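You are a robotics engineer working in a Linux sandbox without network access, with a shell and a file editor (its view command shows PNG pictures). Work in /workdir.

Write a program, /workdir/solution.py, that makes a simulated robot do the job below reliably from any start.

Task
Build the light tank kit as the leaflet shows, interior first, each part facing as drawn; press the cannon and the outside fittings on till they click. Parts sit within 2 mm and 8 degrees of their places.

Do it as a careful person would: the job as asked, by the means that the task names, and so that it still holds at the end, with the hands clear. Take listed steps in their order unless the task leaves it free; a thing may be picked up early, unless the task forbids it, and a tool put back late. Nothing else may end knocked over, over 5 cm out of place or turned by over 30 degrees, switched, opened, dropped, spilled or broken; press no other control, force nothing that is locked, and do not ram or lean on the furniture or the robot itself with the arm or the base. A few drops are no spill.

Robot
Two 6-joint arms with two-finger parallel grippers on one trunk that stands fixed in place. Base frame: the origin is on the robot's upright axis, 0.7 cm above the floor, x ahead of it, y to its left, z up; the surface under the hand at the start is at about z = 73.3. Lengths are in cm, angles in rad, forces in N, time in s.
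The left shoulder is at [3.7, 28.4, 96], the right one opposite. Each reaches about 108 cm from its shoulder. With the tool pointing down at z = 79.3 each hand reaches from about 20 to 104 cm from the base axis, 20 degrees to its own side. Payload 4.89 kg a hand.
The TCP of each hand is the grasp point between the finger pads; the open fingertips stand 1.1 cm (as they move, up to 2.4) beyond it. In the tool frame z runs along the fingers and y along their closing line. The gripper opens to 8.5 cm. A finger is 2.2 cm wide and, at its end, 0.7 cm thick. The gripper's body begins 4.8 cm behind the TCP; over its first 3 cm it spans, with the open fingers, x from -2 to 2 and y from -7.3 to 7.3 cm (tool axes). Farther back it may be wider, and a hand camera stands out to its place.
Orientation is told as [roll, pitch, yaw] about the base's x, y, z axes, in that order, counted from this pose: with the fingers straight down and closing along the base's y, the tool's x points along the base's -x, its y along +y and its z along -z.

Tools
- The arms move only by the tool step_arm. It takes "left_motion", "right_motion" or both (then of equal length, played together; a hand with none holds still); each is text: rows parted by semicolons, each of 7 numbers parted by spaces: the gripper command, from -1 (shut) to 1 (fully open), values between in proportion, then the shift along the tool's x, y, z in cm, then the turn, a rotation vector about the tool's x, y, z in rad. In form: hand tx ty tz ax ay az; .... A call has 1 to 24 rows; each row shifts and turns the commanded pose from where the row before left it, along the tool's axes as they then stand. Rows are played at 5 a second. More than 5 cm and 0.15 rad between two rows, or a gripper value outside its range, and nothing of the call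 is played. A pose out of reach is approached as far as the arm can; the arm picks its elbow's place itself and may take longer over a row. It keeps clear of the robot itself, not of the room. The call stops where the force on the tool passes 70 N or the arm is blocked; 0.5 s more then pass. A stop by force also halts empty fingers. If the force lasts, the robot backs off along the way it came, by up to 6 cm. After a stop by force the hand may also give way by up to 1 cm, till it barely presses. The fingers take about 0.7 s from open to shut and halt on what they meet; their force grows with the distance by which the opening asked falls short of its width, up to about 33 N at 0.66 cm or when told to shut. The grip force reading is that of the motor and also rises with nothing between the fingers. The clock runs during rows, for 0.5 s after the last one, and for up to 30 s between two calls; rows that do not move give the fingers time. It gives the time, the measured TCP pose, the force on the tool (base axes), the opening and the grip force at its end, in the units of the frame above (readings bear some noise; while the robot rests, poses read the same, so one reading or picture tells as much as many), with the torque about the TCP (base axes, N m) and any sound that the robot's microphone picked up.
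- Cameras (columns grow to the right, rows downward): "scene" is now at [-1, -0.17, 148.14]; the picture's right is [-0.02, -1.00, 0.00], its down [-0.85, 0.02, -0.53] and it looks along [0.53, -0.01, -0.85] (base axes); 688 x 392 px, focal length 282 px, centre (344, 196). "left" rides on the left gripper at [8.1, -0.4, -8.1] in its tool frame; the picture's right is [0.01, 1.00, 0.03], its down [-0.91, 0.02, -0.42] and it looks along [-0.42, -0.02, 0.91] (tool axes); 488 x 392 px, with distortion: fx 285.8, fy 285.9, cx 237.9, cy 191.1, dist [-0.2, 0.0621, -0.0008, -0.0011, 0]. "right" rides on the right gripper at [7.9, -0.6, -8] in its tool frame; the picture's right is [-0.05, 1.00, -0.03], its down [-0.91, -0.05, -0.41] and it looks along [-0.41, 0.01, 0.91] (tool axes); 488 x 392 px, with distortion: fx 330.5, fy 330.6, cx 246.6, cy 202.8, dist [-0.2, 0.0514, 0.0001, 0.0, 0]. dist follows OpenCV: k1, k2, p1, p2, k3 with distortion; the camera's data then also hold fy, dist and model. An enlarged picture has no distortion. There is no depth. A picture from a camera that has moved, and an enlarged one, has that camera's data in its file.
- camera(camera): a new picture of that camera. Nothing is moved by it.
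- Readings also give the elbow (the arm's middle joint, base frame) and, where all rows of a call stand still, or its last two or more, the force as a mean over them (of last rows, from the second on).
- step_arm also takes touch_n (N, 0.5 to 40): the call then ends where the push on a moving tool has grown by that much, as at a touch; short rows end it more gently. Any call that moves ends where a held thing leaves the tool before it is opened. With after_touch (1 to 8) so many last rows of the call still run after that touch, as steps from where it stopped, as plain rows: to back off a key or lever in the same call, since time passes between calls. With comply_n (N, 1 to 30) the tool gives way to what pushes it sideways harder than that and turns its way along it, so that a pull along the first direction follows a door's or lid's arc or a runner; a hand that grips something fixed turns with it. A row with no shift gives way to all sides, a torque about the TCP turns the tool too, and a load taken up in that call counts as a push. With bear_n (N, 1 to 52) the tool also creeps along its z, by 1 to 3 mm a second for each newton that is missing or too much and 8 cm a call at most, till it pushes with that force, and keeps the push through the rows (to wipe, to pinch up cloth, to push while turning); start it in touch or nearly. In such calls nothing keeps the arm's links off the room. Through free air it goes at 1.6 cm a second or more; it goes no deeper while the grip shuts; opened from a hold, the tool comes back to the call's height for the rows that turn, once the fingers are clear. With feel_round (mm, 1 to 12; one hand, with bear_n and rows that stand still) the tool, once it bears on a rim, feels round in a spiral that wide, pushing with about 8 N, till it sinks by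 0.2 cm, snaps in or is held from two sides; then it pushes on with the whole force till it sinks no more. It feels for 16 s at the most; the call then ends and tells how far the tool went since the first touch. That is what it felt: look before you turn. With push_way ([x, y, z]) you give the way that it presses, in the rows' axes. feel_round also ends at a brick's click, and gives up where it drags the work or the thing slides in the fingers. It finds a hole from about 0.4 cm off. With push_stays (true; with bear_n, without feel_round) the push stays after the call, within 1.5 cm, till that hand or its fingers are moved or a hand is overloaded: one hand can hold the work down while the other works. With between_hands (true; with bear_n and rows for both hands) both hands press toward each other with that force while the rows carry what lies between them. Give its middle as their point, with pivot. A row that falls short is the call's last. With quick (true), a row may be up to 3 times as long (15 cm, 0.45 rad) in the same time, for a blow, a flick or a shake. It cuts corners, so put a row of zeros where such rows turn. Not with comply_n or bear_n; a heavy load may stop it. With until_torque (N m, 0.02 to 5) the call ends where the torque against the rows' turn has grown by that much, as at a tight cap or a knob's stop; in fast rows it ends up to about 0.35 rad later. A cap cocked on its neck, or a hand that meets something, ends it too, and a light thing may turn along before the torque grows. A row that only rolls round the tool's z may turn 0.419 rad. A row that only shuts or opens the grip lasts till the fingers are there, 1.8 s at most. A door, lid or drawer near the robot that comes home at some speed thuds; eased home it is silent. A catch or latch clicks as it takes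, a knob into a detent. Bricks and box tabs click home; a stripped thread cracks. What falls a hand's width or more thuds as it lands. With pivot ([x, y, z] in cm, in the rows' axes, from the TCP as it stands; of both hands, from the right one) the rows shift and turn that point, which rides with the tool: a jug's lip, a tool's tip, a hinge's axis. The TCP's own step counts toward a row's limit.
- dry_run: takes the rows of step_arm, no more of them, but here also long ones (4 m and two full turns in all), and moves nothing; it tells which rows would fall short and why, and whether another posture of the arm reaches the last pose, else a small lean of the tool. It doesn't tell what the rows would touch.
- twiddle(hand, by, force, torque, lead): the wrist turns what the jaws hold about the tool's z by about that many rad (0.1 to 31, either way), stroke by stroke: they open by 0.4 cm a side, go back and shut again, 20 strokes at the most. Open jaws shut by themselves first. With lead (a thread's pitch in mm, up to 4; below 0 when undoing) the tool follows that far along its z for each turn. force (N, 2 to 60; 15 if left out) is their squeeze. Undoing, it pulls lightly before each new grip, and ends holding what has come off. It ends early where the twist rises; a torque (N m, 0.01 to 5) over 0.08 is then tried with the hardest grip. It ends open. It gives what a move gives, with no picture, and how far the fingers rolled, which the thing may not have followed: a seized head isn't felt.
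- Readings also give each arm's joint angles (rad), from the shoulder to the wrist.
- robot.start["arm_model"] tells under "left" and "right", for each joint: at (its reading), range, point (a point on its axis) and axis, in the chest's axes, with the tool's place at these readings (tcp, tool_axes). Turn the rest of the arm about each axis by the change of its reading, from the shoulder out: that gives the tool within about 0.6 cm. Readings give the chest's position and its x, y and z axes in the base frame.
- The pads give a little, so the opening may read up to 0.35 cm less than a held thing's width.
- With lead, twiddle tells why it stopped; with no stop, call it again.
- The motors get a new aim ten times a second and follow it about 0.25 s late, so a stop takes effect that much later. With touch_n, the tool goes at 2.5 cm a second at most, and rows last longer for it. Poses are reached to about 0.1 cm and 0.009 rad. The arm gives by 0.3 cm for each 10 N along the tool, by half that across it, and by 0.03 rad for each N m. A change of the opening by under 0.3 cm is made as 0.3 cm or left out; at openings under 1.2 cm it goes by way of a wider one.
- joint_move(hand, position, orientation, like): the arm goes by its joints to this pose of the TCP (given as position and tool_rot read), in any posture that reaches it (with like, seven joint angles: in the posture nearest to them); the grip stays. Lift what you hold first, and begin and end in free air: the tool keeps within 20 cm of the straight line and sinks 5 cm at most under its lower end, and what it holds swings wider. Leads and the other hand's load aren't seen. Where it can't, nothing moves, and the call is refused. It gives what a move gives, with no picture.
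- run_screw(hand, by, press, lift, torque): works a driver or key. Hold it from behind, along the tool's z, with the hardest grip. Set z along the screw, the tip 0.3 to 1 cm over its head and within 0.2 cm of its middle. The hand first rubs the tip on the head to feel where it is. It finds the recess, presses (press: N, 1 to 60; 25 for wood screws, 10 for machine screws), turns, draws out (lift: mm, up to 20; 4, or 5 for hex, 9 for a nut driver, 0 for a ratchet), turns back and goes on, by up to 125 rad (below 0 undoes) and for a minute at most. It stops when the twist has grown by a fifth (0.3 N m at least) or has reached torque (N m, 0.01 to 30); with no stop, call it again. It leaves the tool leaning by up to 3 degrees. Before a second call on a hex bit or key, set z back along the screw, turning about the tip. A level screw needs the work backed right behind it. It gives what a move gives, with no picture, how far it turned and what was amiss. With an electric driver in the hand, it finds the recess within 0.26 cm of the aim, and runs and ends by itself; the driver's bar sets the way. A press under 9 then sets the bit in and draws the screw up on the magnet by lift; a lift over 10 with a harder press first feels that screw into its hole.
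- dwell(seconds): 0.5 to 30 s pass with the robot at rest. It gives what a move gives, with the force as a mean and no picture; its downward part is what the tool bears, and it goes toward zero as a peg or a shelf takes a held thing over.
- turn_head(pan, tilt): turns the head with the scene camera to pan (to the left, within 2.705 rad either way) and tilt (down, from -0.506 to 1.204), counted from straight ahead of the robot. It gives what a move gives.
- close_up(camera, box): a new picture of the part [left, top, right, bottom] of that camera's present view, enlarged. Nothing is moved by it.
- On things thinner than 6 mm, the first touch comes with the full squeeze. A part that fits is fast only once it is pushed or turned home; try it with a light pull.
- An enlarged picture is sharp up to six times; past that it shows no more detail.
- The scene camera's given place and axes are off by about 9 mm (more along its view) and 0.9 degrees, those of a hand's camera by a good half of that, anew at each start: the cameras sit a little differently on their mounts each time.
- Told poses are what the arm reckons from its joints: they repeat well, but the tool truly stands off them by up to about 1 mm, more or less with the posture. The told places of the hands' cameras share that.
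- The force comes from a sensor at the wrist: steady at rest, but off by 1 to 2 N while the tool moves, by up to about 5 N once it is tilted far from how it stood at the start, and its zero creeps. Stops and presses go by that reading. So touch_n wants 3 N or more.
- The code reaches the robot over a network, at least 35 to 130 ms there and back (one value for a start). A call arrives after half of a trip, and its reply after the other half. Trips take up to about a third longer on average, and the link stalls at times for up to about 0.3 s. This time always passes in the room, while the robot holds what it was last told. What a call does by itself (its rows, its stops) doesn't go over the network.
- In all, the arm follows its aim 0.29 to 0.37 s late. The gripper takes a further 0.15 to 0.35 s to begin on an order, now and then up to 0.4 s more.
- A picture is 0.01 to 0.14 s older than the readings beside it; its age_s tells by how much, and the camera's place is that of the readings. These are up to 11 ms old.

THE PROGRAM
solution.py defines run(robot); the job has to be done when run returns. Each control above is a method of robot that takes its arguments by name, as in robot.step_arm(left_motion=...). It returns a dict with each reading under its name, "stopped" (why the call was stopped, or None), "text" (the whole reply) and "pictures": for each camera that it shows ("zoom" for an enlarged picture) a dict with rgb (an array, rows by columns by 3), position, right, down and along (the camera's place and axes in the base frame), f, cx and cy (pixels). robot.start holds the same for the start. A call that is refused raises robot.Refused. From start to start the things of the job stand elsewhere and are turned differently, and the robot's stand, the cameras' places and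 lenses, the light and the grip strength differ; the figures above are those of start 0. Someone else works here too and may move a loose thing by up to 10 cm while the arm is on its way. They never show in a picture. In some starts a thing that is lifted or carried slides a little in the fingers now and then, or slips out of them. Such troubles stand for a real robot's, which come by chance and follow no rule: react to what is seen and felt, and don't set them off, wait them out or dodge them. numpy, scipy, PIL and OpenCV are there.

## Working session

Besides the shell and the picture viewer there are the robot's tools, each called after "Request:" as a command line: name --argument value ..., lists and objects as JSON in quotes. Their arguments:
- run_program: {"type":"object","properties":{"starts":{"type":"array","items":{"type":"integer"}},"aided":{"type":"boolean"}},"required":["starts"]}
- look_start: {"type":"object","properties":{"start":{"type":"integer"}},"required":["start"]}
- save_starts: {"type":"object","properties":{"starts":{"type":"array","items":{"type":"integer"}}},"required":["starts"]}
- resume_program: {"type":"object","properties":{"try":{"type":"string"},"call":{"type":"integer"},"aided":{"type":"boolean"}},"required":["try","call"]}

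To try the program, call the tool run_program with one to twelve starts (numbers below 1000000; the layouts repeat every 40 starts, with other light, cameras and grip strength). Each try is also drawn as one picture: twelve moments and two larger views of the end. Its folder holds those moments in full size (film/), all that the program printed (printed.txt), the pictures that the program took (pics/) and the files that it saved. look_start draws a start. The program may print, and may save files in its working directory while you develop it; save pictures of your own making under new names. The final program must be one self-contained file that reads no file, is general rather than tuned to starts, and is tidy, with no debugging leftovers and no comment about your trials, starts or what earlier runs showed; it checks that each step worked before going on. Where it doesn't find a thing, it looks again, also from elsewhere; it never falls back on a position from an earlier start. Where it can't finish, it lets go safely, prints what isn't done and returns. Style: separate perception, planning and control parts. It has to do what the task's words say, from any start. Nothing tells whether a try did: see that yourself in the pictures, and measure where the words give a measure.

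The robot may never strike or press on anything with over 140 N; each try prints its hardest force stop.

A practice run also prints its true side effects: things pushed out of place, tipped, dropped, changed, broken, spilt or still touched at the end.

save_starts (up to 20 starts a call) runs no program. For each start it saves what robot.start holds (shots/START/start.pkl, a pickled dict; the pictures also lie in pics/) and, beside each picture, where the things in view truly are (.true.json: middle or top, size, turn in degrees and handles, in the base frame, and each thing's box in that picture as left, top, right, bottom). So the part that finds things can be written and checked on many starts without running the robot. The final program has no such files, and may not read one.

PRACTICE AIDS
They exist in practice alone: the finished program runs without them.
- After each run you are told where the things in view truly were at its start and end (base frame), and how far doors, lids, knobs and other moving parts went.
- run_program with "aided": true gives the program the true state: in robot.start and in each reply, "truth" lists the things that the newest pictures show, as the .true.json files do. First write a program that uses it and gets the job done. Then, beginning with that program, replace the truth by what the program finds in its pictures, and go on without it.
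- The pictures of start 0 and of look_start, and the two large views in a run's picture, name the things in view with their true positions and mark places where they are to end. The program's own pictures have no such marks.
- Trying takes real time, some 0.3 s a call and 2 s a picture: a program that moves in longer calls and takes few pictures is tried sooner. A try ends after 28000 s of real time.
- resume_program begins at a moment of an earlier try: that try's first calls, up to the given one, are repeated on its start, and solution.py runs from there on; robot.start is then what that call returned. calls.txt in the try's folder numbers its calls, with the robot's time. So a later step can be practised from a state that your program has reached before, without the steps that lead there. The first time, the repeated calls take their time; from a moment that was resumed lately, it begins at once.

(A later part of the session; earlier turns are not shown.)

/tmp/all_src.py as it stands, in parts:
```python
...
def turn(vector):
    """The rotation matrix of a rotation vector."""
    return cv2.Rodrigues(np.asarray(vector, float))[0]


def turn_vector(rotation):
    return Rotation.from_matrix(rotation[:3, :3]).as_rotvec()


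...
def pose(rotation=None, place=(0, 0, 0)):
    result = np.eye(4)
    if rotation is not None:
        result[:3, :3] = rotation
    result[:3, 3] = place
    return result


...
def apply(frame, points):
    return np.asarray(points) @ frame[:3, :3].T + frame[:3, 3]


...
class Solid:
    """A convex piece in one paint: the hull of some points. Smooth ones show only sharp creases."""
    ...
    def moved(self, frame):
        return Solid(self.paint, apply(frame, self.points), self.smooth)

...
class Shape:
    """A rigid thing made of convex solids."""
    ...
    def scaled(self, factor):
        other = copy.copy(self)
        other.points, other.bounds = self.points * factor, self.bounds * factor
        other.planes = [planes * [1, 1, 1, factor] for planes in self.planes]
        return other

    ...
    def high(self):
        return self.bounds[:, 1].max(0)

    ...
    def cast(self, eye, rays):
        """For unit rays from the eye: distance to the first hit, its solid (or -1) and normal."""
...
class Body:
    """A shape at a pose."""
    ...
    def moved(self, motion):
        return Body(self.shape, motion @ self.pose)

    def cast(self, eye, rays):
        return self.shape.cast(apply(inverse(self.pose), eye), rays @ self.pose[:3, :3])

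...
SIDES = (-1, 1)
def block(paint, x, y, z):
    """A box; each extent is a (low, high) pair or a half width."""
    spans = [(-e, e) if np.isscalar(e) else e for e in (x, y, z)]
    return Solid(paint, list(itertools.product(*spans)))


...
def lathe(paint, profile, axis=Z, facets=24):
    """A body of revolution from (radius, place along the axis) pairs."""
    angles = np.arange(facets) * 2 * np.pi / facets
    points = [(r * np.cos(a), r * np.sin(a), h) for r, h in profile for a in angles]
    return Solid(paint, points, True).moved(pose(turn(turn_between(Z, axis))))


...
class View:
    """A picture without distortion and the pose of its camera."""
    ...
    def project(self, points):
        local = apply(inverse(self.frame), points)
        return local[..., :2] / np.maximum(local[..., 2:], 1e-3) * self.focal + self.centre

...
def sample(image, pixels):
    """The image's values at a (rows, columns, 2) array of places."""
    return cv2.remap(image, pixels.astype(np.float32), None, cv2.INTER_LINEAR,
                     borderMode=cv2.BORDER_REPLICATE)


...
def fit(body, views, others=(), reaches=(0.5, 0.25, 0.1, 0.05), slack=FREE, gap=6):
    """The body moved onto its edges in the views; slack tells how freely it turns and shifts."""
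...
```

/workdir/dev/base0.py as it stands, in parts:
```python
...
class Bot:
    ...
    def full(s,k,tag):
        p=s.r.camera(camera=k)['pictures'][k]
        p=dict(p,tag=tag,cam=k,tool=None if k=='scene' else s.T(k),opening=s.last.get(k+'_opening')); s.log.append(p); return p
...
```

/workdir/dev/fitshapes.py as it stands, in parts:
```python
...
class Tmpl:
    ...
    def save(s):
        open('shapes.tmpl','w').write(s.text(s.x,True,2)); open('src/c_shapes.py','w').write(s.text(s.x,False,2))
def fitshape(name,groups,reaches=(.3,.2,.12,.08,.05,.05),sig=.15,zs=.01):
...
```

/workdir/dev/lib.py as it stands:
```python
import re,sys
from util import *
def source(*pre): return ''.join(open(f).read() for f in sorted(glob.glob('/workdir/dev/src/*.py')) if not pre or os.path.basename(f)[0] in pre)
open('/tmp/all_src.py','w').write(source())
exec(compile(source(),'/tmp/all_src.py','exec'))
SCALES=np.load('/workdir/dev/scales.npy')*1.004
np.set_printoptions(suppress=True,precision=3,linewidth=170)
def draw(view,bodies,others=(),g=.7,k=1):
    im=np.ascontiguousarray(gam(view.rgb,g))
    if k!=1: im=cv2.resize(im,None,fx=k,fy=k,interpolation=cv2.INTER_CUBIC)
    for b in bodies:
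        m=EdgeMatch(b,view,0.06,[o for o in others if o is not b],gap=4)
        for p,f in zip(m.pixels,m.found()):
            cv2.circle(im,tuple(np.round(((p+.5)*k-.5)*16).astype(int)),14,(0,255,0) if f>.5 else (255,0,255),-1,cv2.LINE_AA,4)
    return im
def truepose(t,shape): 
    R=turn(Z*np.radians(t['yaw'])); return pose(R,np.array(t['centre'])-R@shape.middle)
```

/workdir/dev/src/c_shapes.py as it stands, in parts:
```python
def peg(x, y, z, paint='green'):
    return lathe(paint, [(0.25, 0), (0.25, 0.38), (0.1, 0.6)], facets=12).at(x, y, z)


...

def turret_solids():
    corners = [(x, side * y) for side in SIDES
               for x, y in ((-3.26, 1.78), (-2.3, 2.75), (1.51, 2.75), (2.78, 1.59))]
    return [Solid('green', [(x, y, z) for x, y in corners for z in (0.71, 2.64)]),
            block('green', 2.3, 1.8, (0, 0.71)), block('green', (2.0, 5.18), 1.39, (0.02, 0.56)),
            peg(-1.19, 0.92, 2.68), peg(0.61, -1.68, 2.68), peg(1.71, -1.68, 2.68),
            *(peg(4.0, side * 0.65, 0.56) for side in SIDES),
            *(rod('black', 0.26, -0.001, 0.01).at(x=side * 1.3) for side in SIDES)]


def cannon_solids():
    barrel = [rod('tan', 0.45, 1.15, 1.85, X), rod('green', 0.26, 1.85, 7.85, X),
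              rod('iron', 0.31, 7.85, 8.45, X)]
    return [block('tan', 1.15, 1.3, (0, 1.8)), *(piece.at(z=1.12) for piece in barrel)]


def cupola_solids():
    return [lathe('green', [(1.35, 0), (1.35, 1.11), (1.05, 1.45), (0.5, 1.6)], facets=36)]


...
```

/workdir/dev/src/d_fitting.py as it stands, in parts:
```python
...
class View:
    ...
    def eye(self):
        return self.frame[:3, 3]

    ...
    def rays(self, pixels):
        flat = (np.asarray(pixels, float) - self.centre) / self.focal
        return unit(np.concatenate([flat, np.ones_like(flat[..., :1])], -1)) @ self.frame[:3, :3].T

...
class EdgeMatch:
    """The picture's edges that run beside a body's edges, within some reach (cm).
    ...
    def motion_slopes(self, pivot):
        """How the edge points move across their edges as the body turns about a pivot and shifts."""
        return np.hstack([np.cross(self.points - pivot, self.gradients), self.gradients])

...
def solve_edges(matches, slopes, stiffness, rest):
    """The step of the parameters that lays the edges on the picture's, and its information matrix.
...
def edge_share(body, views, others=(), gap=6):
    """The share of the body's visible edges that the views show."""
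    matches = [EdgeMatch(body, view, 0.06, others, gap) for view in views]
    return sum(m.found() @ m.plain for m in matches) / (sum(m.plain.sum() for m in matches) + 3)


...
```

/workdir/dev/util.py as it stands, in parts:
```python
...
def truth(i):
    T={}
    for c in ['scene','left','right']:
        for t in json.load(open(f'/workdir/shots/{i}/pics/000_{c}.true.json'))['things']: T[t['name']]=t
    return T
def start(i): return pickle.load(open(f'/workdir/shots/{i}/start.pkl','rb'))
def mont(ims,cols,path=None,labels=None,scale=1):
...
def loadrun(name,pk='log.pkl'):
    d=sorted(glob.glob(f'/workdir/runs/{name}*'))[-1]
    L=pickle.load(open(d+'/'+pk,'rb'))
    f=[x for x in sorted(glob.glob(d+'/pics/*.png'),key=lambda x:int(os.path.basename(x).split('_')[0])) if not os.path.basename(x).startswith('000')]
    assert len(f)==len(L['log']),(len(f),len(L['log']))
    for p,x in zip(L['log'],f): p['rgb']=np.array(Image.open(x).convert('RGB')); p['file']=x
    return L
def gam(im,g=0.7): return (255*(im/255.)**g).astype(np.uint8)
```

View /workdir/dev/v/b.png

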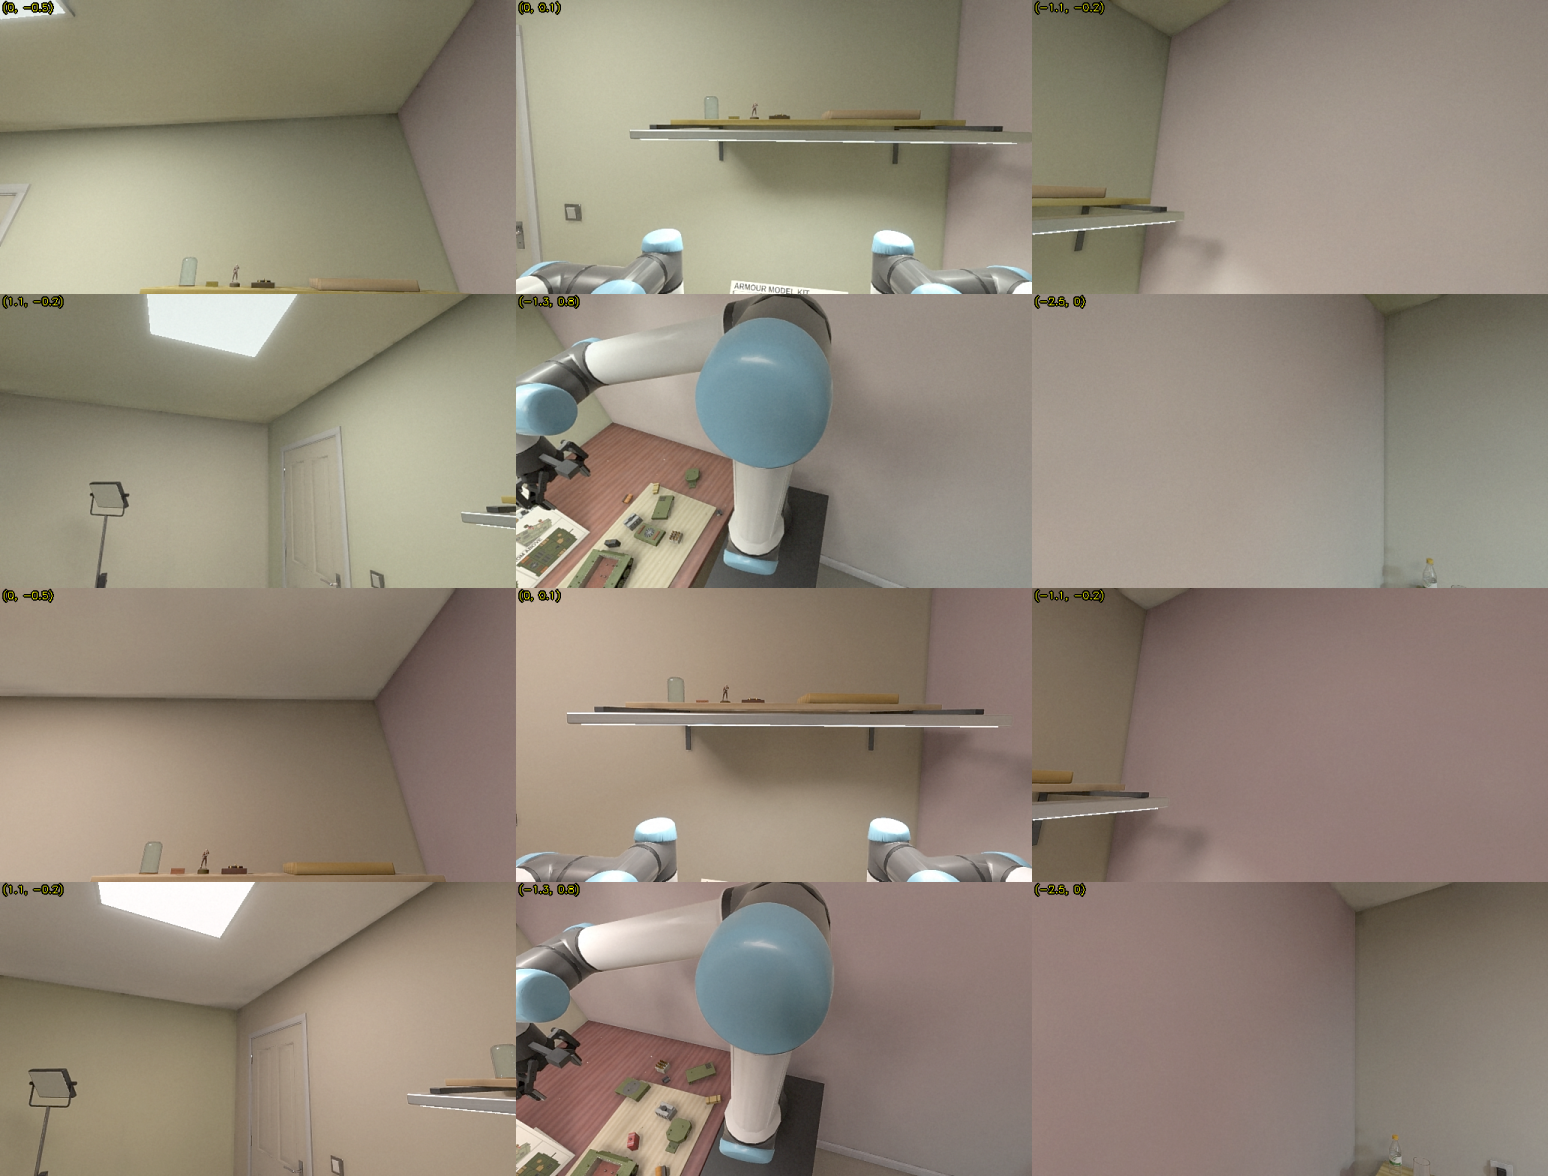

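```bash
cd /workdir/dev
cat > t8.py <<'E'
from lib import *
ims=[]
for st in (0,1,2,5,8,9,15,17,22,26,27,39):
    L=loadrun(f'008_start{st}/'); T=L['truth']; v=View([p for p in L['log'] if p['tag']=='wide'][0])
    h=[t for t in T if 'hull' in t['name']][0]
    print(st,round(SCALES[st],3),len(T),[(t['name'],t['centre'],t['size'],t['yaw']) for t in T if not t['name'].startswith(('model','shell','round')) and ('leaf' in t['name'] or 'tank' not in t['name'])],[(t['name'][6:],t['tilt']) for t in T if t['tilt']>3],'dist' in L['log'][0])
    xs=h['centre'][0]+np.arange(75,-45,-.4); ys=h['centre'][1]+np.arange(80,-80,-.4)
    P=np.stack([*np.meshgrid(xs,ys,indexing='ij'),np.full((len(xs),len(ys)),h['foot_top_z'][0]-.85)],-1)
    im=gam(sample(v.rgb,v.project(P))).copy(); im[::25,::5]=255; im[::5,::25]=255; ims.append(im)
mont(ims,4,'v/a.png')
E
python3 t8.py
```

```text
Traceback (most recent call last):
  File "/workdir/dev/t8.py", line 4, in <module>
    L=loadrun(f'008_start{st}/'); T=L['truth']; v=View([p for p in L['log'] if p['tag']=='wide'][0])
  File "/workdir/dev/util.py", line 24, in loadrun
    L=pickle.load(open(d+'/'+pk,'rb'))
                  ~~~~^^^^^^^^^^^^^^^
NotADirectoryError: [Errno 20] Not a directory: '/workdir/runs/008_start0/solution.py/log.pkl'
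```

View /workdir/dev/v/a.png

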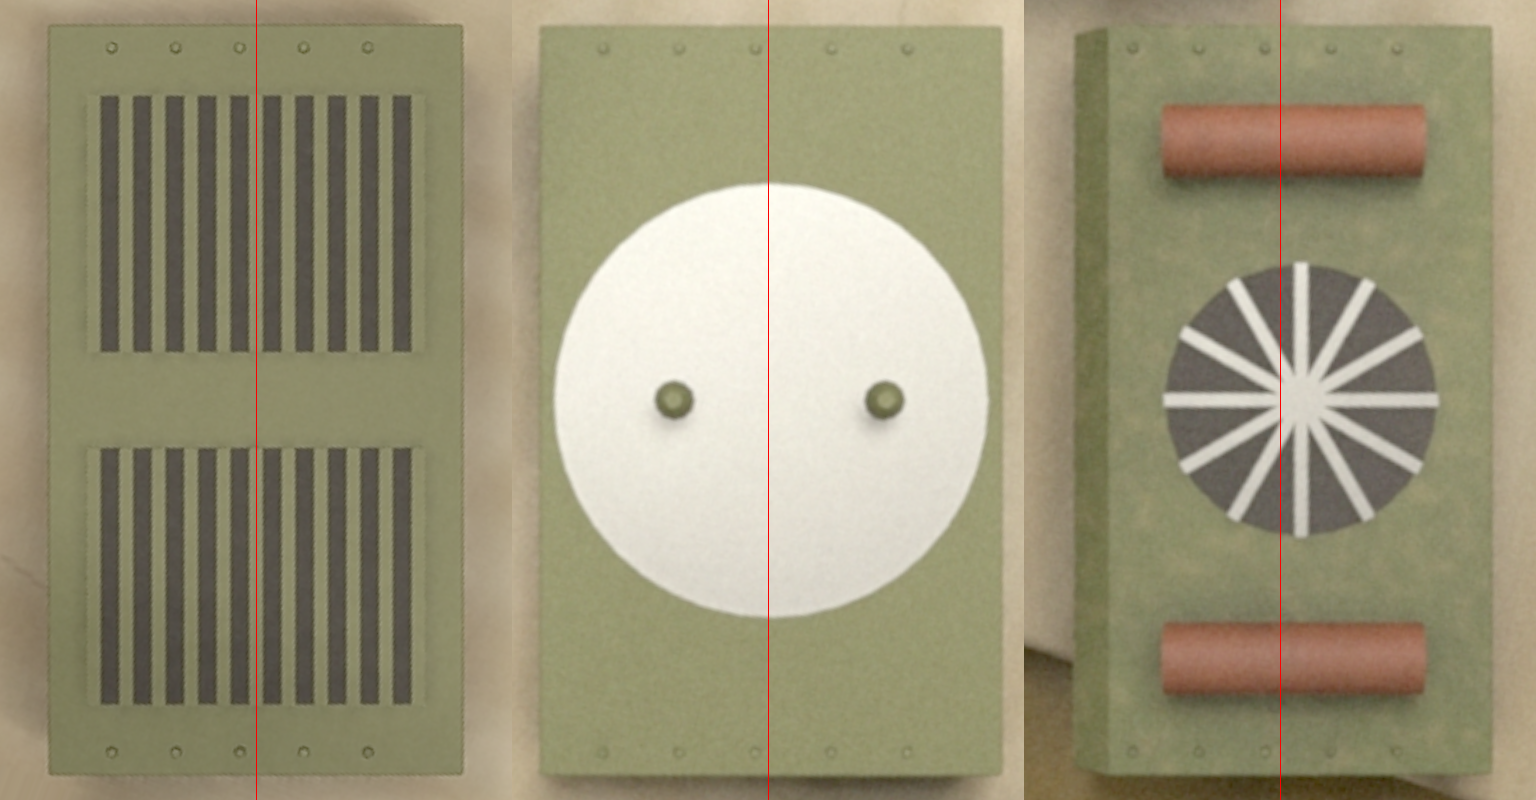

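```bash
cd /workdir/dev && sed -i "s|    d=sorted(glob.glob(f'/workdir/runs/{name}\*'))\[-1\]|    d=f'/workdir/runs/{name}'; d=d if os.path.isdir(d) else sorted(glob.glob(d+'*'))[-1]|" util.py && sed -i "s|{st}/'|{st}'|" t8.py && rm v/*.png && python3 t8.py
```

```text
0 1.051 16 [] [] False
1 0.97 16 [] [('ose deck', 6), ('searchlight', 86)] False
2 0.995 16 [] [('fuel cell', 90), ('ose deck', 8), ('searchlight', 86)] False
5 1.011 16 [] [] False
8 1.053 16 [] [('ose deck', 8), ('searchlight', 86)] False
9 1.063 16 [] [('seat', 22)] False
15 1.054 16 [] [] False
17 0.976 16 [] [('searchlight', 86)] False
22 0.925 16 [] [('searchlight', 86)] False
26 1.083 16 [] [('urret deck', 6), ('searchlight', 86)] False
27 0.971 16 [] [('upola', 27), ('searchlight', 86)] False
39 0.929 16 [] [('ose deck', 8)] False
```

View /workdir/dev/v/a.png

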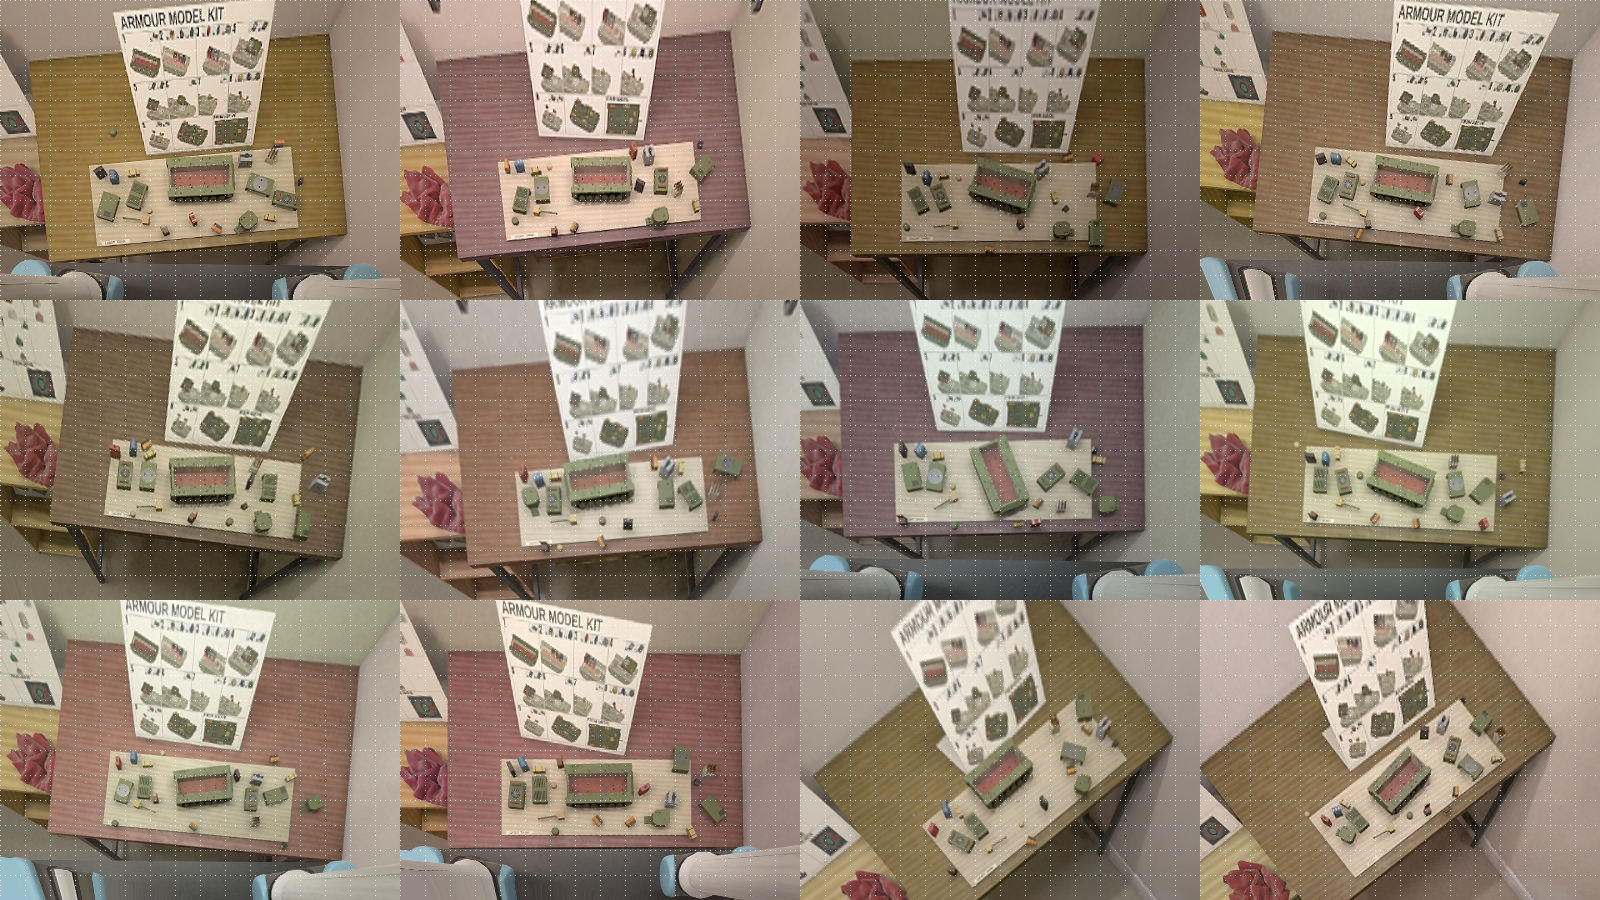

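```bash
cd /workdir/dev
python3 - <<'E'
t=open('src/c_shapes.py').read()
a=t.index('def turret_solids'); b=t.index('def cannon_solids')
t=t[:a]+'''def turret_solids():
    corners = [(x, side * y) for side in SIDES
               for x, y in ((-3.26, 1.78), (-2.3, 2.76), (1.51, 2.76), (2.79, 1.59))]
    return [Solid('green', [(x, y, z) for x, y in corners for z in (0.72, 2.67)]),
            block('green', 2.3, 1.8, (0, 0.72)), block('green', (2.0, 5.19), 1.4, (0.03, 0.6)),
            peg(-1.2, 0.91, 2.7), peg(0.6, -1.69, 2.7), peg(1.7, -1.69, 2.7),
            *(peg(4.0, side * 0.65, 0.6) for side in SIDES)]


'''+t[b:]
open('src/c_shapes.py','w').write(t)
E
cat > t9.py <<'E'
from lib import *
L=loadrun('004')['log']; L6=loadrun('006')['log']; E,HT,s=pickle.load(open('cal0.pkl','rb')); PO=pickle.load(open('poses0.pkl','rb')); s=SCALES[0]
print(sorted({p['tag'] for p in L}))
V=[View(p,E[p['cam']]) for p in L if p['tag']=='tank cupola']; ims=[]
T=PO['cupola'][0]; T=pose(turn(Z*np.radians(-116)),T[:3,3])
for v in V:
    a=np.radians(np.arange(0,360,.5)); z=np.arange(1.6,0,-.0125)
    P=np.stack([1.37*np.cos(a)+0*z[:,None],1.37*np.sin(a)+0*z[:,None],z[:,None]+0*a],-1)*s
    im=gam(sample(v.rgb,v.project(apply(T,P))),.6).copy(); im[::4,::120]=255; im[::16,::6]=255; ims.append(im)
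mont(ims,2,'v/a.png')
F=[p for p in L if 'fing' in p['tag'] or 'grip' in p['tag'] or 'hand' in p['tag']]
mont([gam(p['rgb']) for p in F],4,'v/b.png',[f"{p['tag']} {p['cam']} {p['opening']}" for p in F],scale=.6)
E
python3 t9.py
```

```text
['crateL', 'crateR', 'drumA', 'drumB', 'fing', 'hull', 'model cannon', 'model engine', 'model fuel cell', 'model gearbox', 'model radiator', 'model searchlight', 'model seat', 'round tank hatch', 'shell bin', 'tank cupola', 'tank exhaust deck', 'tank grille deck', 'tank nose deck', 'tank turret', 'tank turret deck']
```

View /workdir/dev/v/a.png

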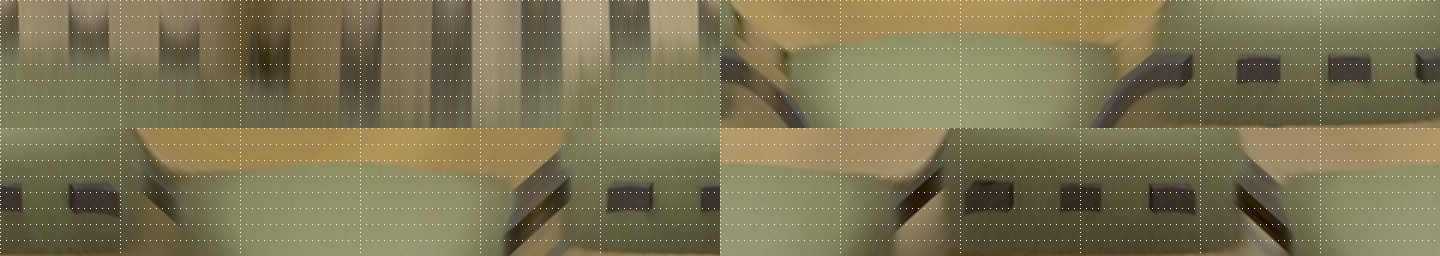

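View /workdir/dev/v/b.png

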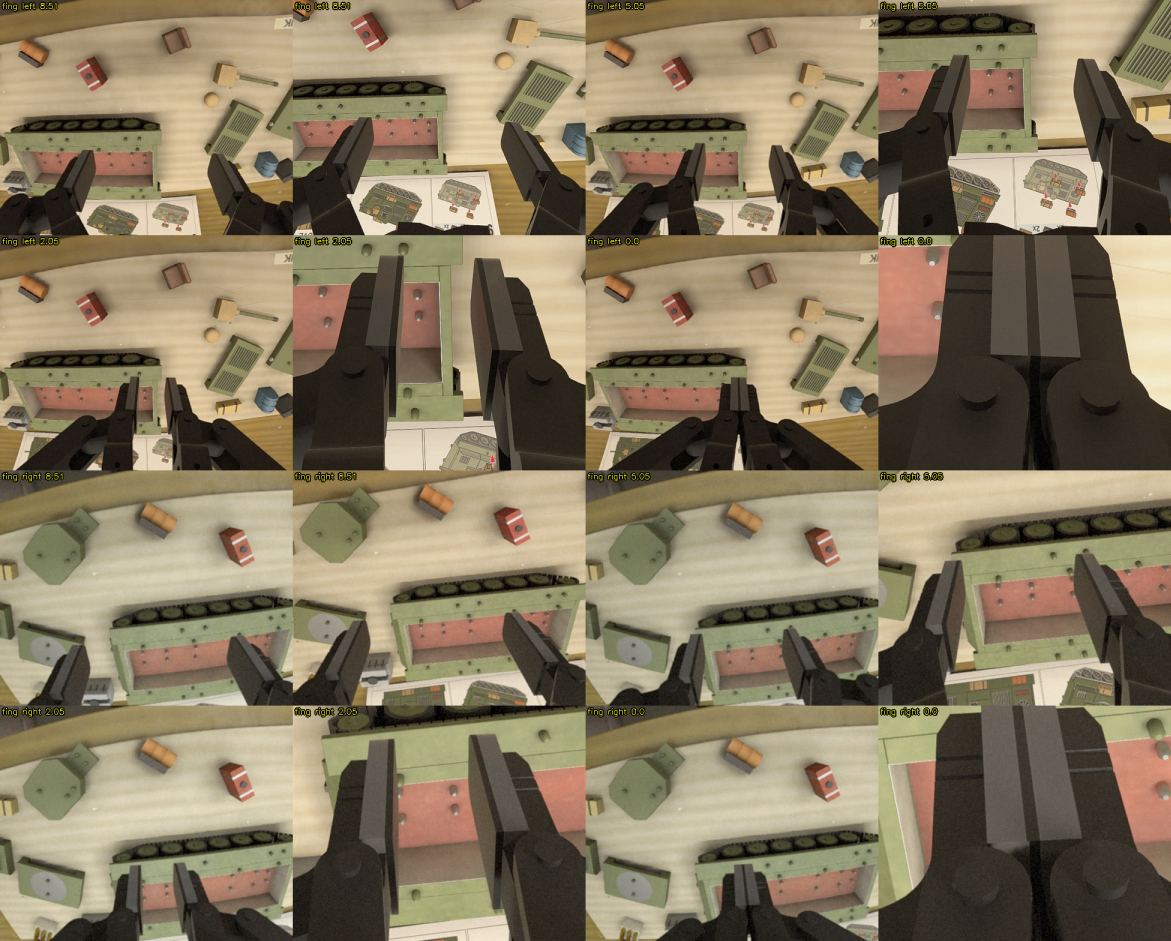

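```bash
cd /workdir/dev && python3 - <<'E'
t=open('src/c_shapes.py').read()
t=t.replace("""    return [lathe('green', [(1.35, 0), (1.35, 1.11), (1.05, 1.45), (0.5, 1.6)], facets=36)]""","""    window = block('black', (1.3, 1.41), 0.24, (0.55, 0.86))
    return [lathe('green', [(1.35, 0), (1.35, 1.11), (1.05, 1.45), (0.5, 1.6)], facets=32),
            *(window.moved(pose(turn(Z * k * np.pi / 4))) for k in range(8))]""")
open('src/c_shapes.py','w').write(t)
E
git init -q /workdir/dev/src 2>/dev/null; mv src/d_fitting.py src/f_fitting.py
cat >> lib.py <<'E'
NAMES={'hull':'tank lower hull','gearbox':'model gearbox','seat':'model seat','shell_bin':'shell bin','engine':'model engine','radiator':'model radiator','fuel_cell':'model fuel cell','nose_deck':'tank nose deck','turret_deck':'tank turret deck','grille_deck':'tank grille deck','exhaust_deck':'tank exhaust deck','turret':'tank turret','cannon':'model cannon','cupola':'tank cupola','searchlight':'model searchlight','hatch':'round tank hatch'}
MOS=(0,1,2,5,8,9,15,17,22,26,27,39)
def mosaic(st):
    L=loadrun(f'008_start{st}')['log']; w=[p for p in L if p['tag']=='wide'][0]; H,W=w['rgb'].shape[:2]
    big=cv2.resize(w['rgb'],None,fx=5,fy=5,interpolation=cv2.INTER_CUBIC); f,cx,cy=w['f']*5,w['cx']*5,w['cy']*5
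    for p in L:
        if p['tag']!='tile': continue
        k=f/p['f']; M=np.array([[k,0,cx-.5-k*(p['cx']-.5)],[0,k,cy-.5-k*(p['cy']-.5)]])
        im=cv2.warpAffine(p['rgb'],M,(5*W,5*H),flags=cv2.INTER_CUBIC,borderMode=cv2.BORDER_REPLICATE); m=cv2.warpAffine(np.ones(p['rgb'].shape[:2],np.uint8),M,(5*W,5*H),flags=cv2.INTER_NEAREST)>0
        big[m]=im[m]
    return dict(w,rgb=big,f=f,cx=cx,cy=cy),w,L[0]
E
cat > t10.py <<'E'
from lib import *
C={}; out={}
for st in MOS:
    m,w,_=mosaic(st); T=truth(st); s=SCALES[st]; v=View(m)
    B={n:Body(sh,truepose(T[t],sh)) for n,t in NAMES.items() if T[t]['tilt']<1 for sh in [Shape(globals()[n+'_solids']()).scaled(s)]}
    for n,b in B.items(): b.pose[2,3]=T[NAMES[n]]['foot_top_z'][0]
    # coarse shift
    g=np.linalg.norm(np.dstack([cv2.Sobel(v.tones,-1,1,0),cv2.Sobel(v.tones,-1,0,1)]),axis=2); g=cv2.GaussianBlur(np.minimum(g,100),(0,0),3)
    px=np.vstack([EdgeMatch(b,v,.1).pixels for b in B.values()]); D=np.array(list(itertools.product(range(-75,76,3),repeat=2)))
    d=D[sample(g,px[None]+D[:,None]).sum(1).argmax()]; err=pose(turn([d[1]/v.focal,-d[0]/v.focal,0]))
    for reach in (1.5,1,.7,.5,.3,.2,.1,.1):
        v.frame=v.told@err; M=[EdgeMatch(b,v,reach) for b in B.values()]
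        stp,_=solve_edges(M,[-q.motion_slopes(v.eye)@np.kron(np.eye(2),v.frame[:3,:3]) for q in M],np.diag(1/np.repeat([.01,1.],3)**2),np.zeros(6)); err=err@pose(turn(stp[:3]),stp[3:])
    v.frame=v.told@err; out[st]=err; col={}
    for n,b in B.items():
        p=v.project(b.points); G=np.stack(np.meshgrid(*[np.arange(a,c) for a,c in zip(p.min(0),p.max(0))]),-1).reshape(-1,2)[::3]
        _,so,no=b.cast(v.eye,v.rays(G)); c=v.tones[G[:,1].astype(int),G[:,0].astype(int)]
        for i in np.unique(so[so>=0]): col.setdefault(b.shape.paints[i],[]).append(np.c_[c[so==i],no[so==i,2]])
    col={k:np.vstack(x) for k,x in col.items()}; ref=np.median(col['green'][col['green'][:,3]>.7,:3],0)
    print(st,np.degrees(turn_vector(err)).round(2),err[:3,3].round(2),'share',np.round(np.percentile([edge_share(b,[v]) for b in B.values()],[0,50]),2),'green',ref.round(),'grain %.1f'%v.grain)
    for k,x in col.items():
        for nm,sel in (('top',x[:,3]>.6),('side',x[:,3]<.4)):
            if sel.sum()>8: C.setdefault((k,nm),[]).append(np.log((np.median(x[sel,:3],0)+8)/(ref+8)))
for k in sorted(C):
    x=np.array(C[k]); f=np.c_[x[:,0]-x[:,1],x[:,2]-x[:,1],x[:,1]]; print(k,len(x),f.mean(0).round(2),f.std(0).round(2))
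pickle.dump(out,open('scene_err.pkl','wb'))
E
python3 t10.py
```

```text
0 [-0.41 -0.16 -0.63] [ 0.07  0.15 -0.19] share [0.49 0.76] green [105. 100.  60.] grain 0.5
1 [-0.13  0.19 -0.04] [-0.67 -0.43 -1.24] share [0.5  0.75] green [126. 116.  78.] grain 0.5
2 [ 0.8  -0.46 -0.16] [-0.21 -0.74  0.98] share [0.57 0.71] green [64. 62. 38.] grain 0.5
5 [-0.4  -0.79 -0.39] [ 0.03 -0.44  0.18] share [0.38 0.71] green [104. 102.  69.] grain 0.8
8 [ 0.73 -0.2  -0.95] [ 0.52  0.96 -1.17] share [0.49 0.74] green [107. 111.  71.] grain 0.6
9 [ 0.25  0.42 -0.25] [-0.33 -0.51 -0.31] share [0.53 0.66] green [111. 117.  83.] grain 0.6
15 [-0.76 -0.86 -0.49] [1.51 0.23 0.07] share [0.37 0.7 ] green [ 94. 105.  71.] grain 0.7
17 [ 0.35 -0.02  0.05] [0.13 0.9  0.3 ] share [0.51 0.68] green [106. 115.  72.] grain 0.5
22 [ 0.57 -0.62 -0.35] [-0.18 -0.31 -0.44] share [0.34 0.64] green [103. 110.  74.] grain 0.7
26 [ 0.82  0.53 -0.25] [-0.3  -0.01 -0.47] share [0.44 0.66] green [92. 90. 57.] grain 0.6
27 [ 0.19 -0.04  0.14] [-0.82  1.24  0.48] share [0.48 0.71] green [98. 99. 65.] grain 0.5
39 [-0.3  -0.44  0.24] [ 0.88 -1.19  0.71] share [0.39 0.71] green [106. 103.  72.] grain 0.6
('black', 'side') 12 [ 0.11  0.21 -1.2 ] [0.01 0.03 0.13]
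('black', 'top') 12 [ 0.05  0.21 -0.55] [0.01 0.05 0.06]
('blue', 'side') 12 [-0.13  0.44 -0.7 ] [0.03 0.03 0.09]
('blue', 'top') 12 [-0.17  0.52  0.03] [0.04 0.03 0.05]
('brass', 'side') 12 [ 0.37 -0.64 -0.64] [0.05 0.17 0.12]
('brass', 'top') 10 [ 0.27 -0.44 -0.11] [0.04 0.15 0.16]
('glass', 'side') 3 [0.1  0.16 0.04] [0.   0.   0.03]
('glass', 'top') 3 [0.06 0.19 0.05] [0.   0.02 0.13]
('green', 'side') 12 [ 0.05 -0.1  -0.77] [0.01 0.03 0.06]
('green', 'top') 12 [-0.   -0.   -0.01] [0.   0.   0.01]
('grey', 'side') 12 [ 0.1   0.24 -0.43] [0.02 0.04 0.18]
('grey', 'top') 12 [0.04 0.32 0.27] [0.01 0.03 0.08]
('iron', 'side') 12 [ 0.19  0.18 -1.22] [0.03 0.05 0.18]
('iron', 'top') 12 [ 0.16  0.22 -0.68] [0.06 0.04 0.25]
('leather', 'side') 11 [ 0.44  0.03 -1.03] [0.05 0.07 0.21]
('leather', 'top') 11 [ 0.33  0.18 -0.24] [0.06 0.04 0.09]
('lining', 'side') 12 [ 0.24  0.17 -0.43] [0.03 0.04 0.1 ]
('lining', 'top') 12 [0.12 0.2  0.02] [0.02 0.03 0.12]
('primer', 'top') 12 [ 0.51  0.2  -0.31] [0.03 0.05 0.04]
('red', 'side') 11 [ 0.8   0.08 -1.11] [0.09 0.1  0.18]
('red', 'top') 11 [ 0.72  0.19 -0.32] [0.07 0.08 0.05]
('rust', 'side') 12 [ 0.43 -0.02 -0.95] [0.07 0.06 0.12]
('rust', 'top') 12 [ 0.42  0.08 -0.31] [0.06 0.06 0.08]
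('steel', 'side') 12 [ 0.24  0.19 -0.79] [0.08 0.04 0.1 ]
('steel', 'top') 12 [0.05 0.31 0.09] [0.01 0.03 0.15]
('tan', 'side') 12 [ 0.26 -0.16 -0.48] [0.03 0.05 0.09]
('tan', 'top') 12 [ 0.19 -0.05  0.38] [0.03 0.04 0.04]
('track', 'side') 12 [ 0.12  0.11 -1.43] [0.01 0.04 0.2 ]
('track', 'top') 11 [ 0.09 -0.01 -1.09] [0.02 0.06 0.1 ]
```

```bash
cd /workdir/dev && cat > t11.py <<'E'
from lib import *
PO=pickle.load(open('poses0.pkl','rb')); v=View(mosaic(0)[0],pickle.load(open('scene_err.pkl','rb'))[0]); ref=np.array([105,100,60.])
def tt(c): x=np.log((c+8)/(ref+8)); return np.round([x[0]-x[1],x[2]-x[1],x[1]],2)
for n in ('crate','drum'):
  for T in PO[n]:
    b=fit(Body(Shape(globals()[n+'_solids']()).scaled(1.051),T),[v]); p=v.project(b.points); G=np.stack(np.meshgrid(*[np.arange(a,c) for a,c in zip(p.min(0),p.max(0))]),-1).reshape(-1,2)
    _,so,no=b.cast(v.eye,v.rays(G)); no=no@T[:3,:3].T; c=v.tones[G[:,1].astype(int),G[:,0].astype(int)]
    print(n,[(b.shape.paints[i],tt(np.median(c[(so==i)&(no[:,2]>.7)],0))) for i in (0,1)])
print('board',tt(v.tones[tuple(v.project(np.array([36,10,74.2]))[::-1].astype(int))]),'paper',tt(np.percentile(v.tones[500:600,1600:1800].reshape(-1,3),80,axis=0)))
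print([j['range'] for j in start(0)['arm_model']['left']['joints']] if 'joints' in start(0)['arm_model']['left'] else start(0)['arm_model']['left']['range'])
L=loadrun('004')['log']; mont([gam(p['rgb'])[60:340,100:400] for p in L if p['tag'] in('drumA','crateL')],4,'v/a.png')
E
python3 t11.py
```

```text
crate [('ochre', array([ 0.19, -0.1 ,  0.45])), ('iron', array([ 0.19,  0.13, -0.32]))]
crate [('ochre', array([ 0.19, -0.1 ,  0.4 ])), ('iron', array([ 0.18,  0.16, -0.36]))]
drum [('iron', array([ 0.12,  0.34, -0.39])), ('orange', array([ 0.48, -0.18, -0.  ]))]
drum [('iron', array([ 0.15,  0.3 , -0.55])), ('orange', array([ 0.49, -0.2 , -0.06]))]
board [0.11 0.21 0.47] paper [0.05 0.33 0.66]
[[-2.96706, 2.96706], [-1.65806, 1.95477], [0.0, 0.0], [0.03491, 2.86234], [-1.15192, 4.76475], [-2.96706, 2.96706], [-3.05433, 3.05433]]
```

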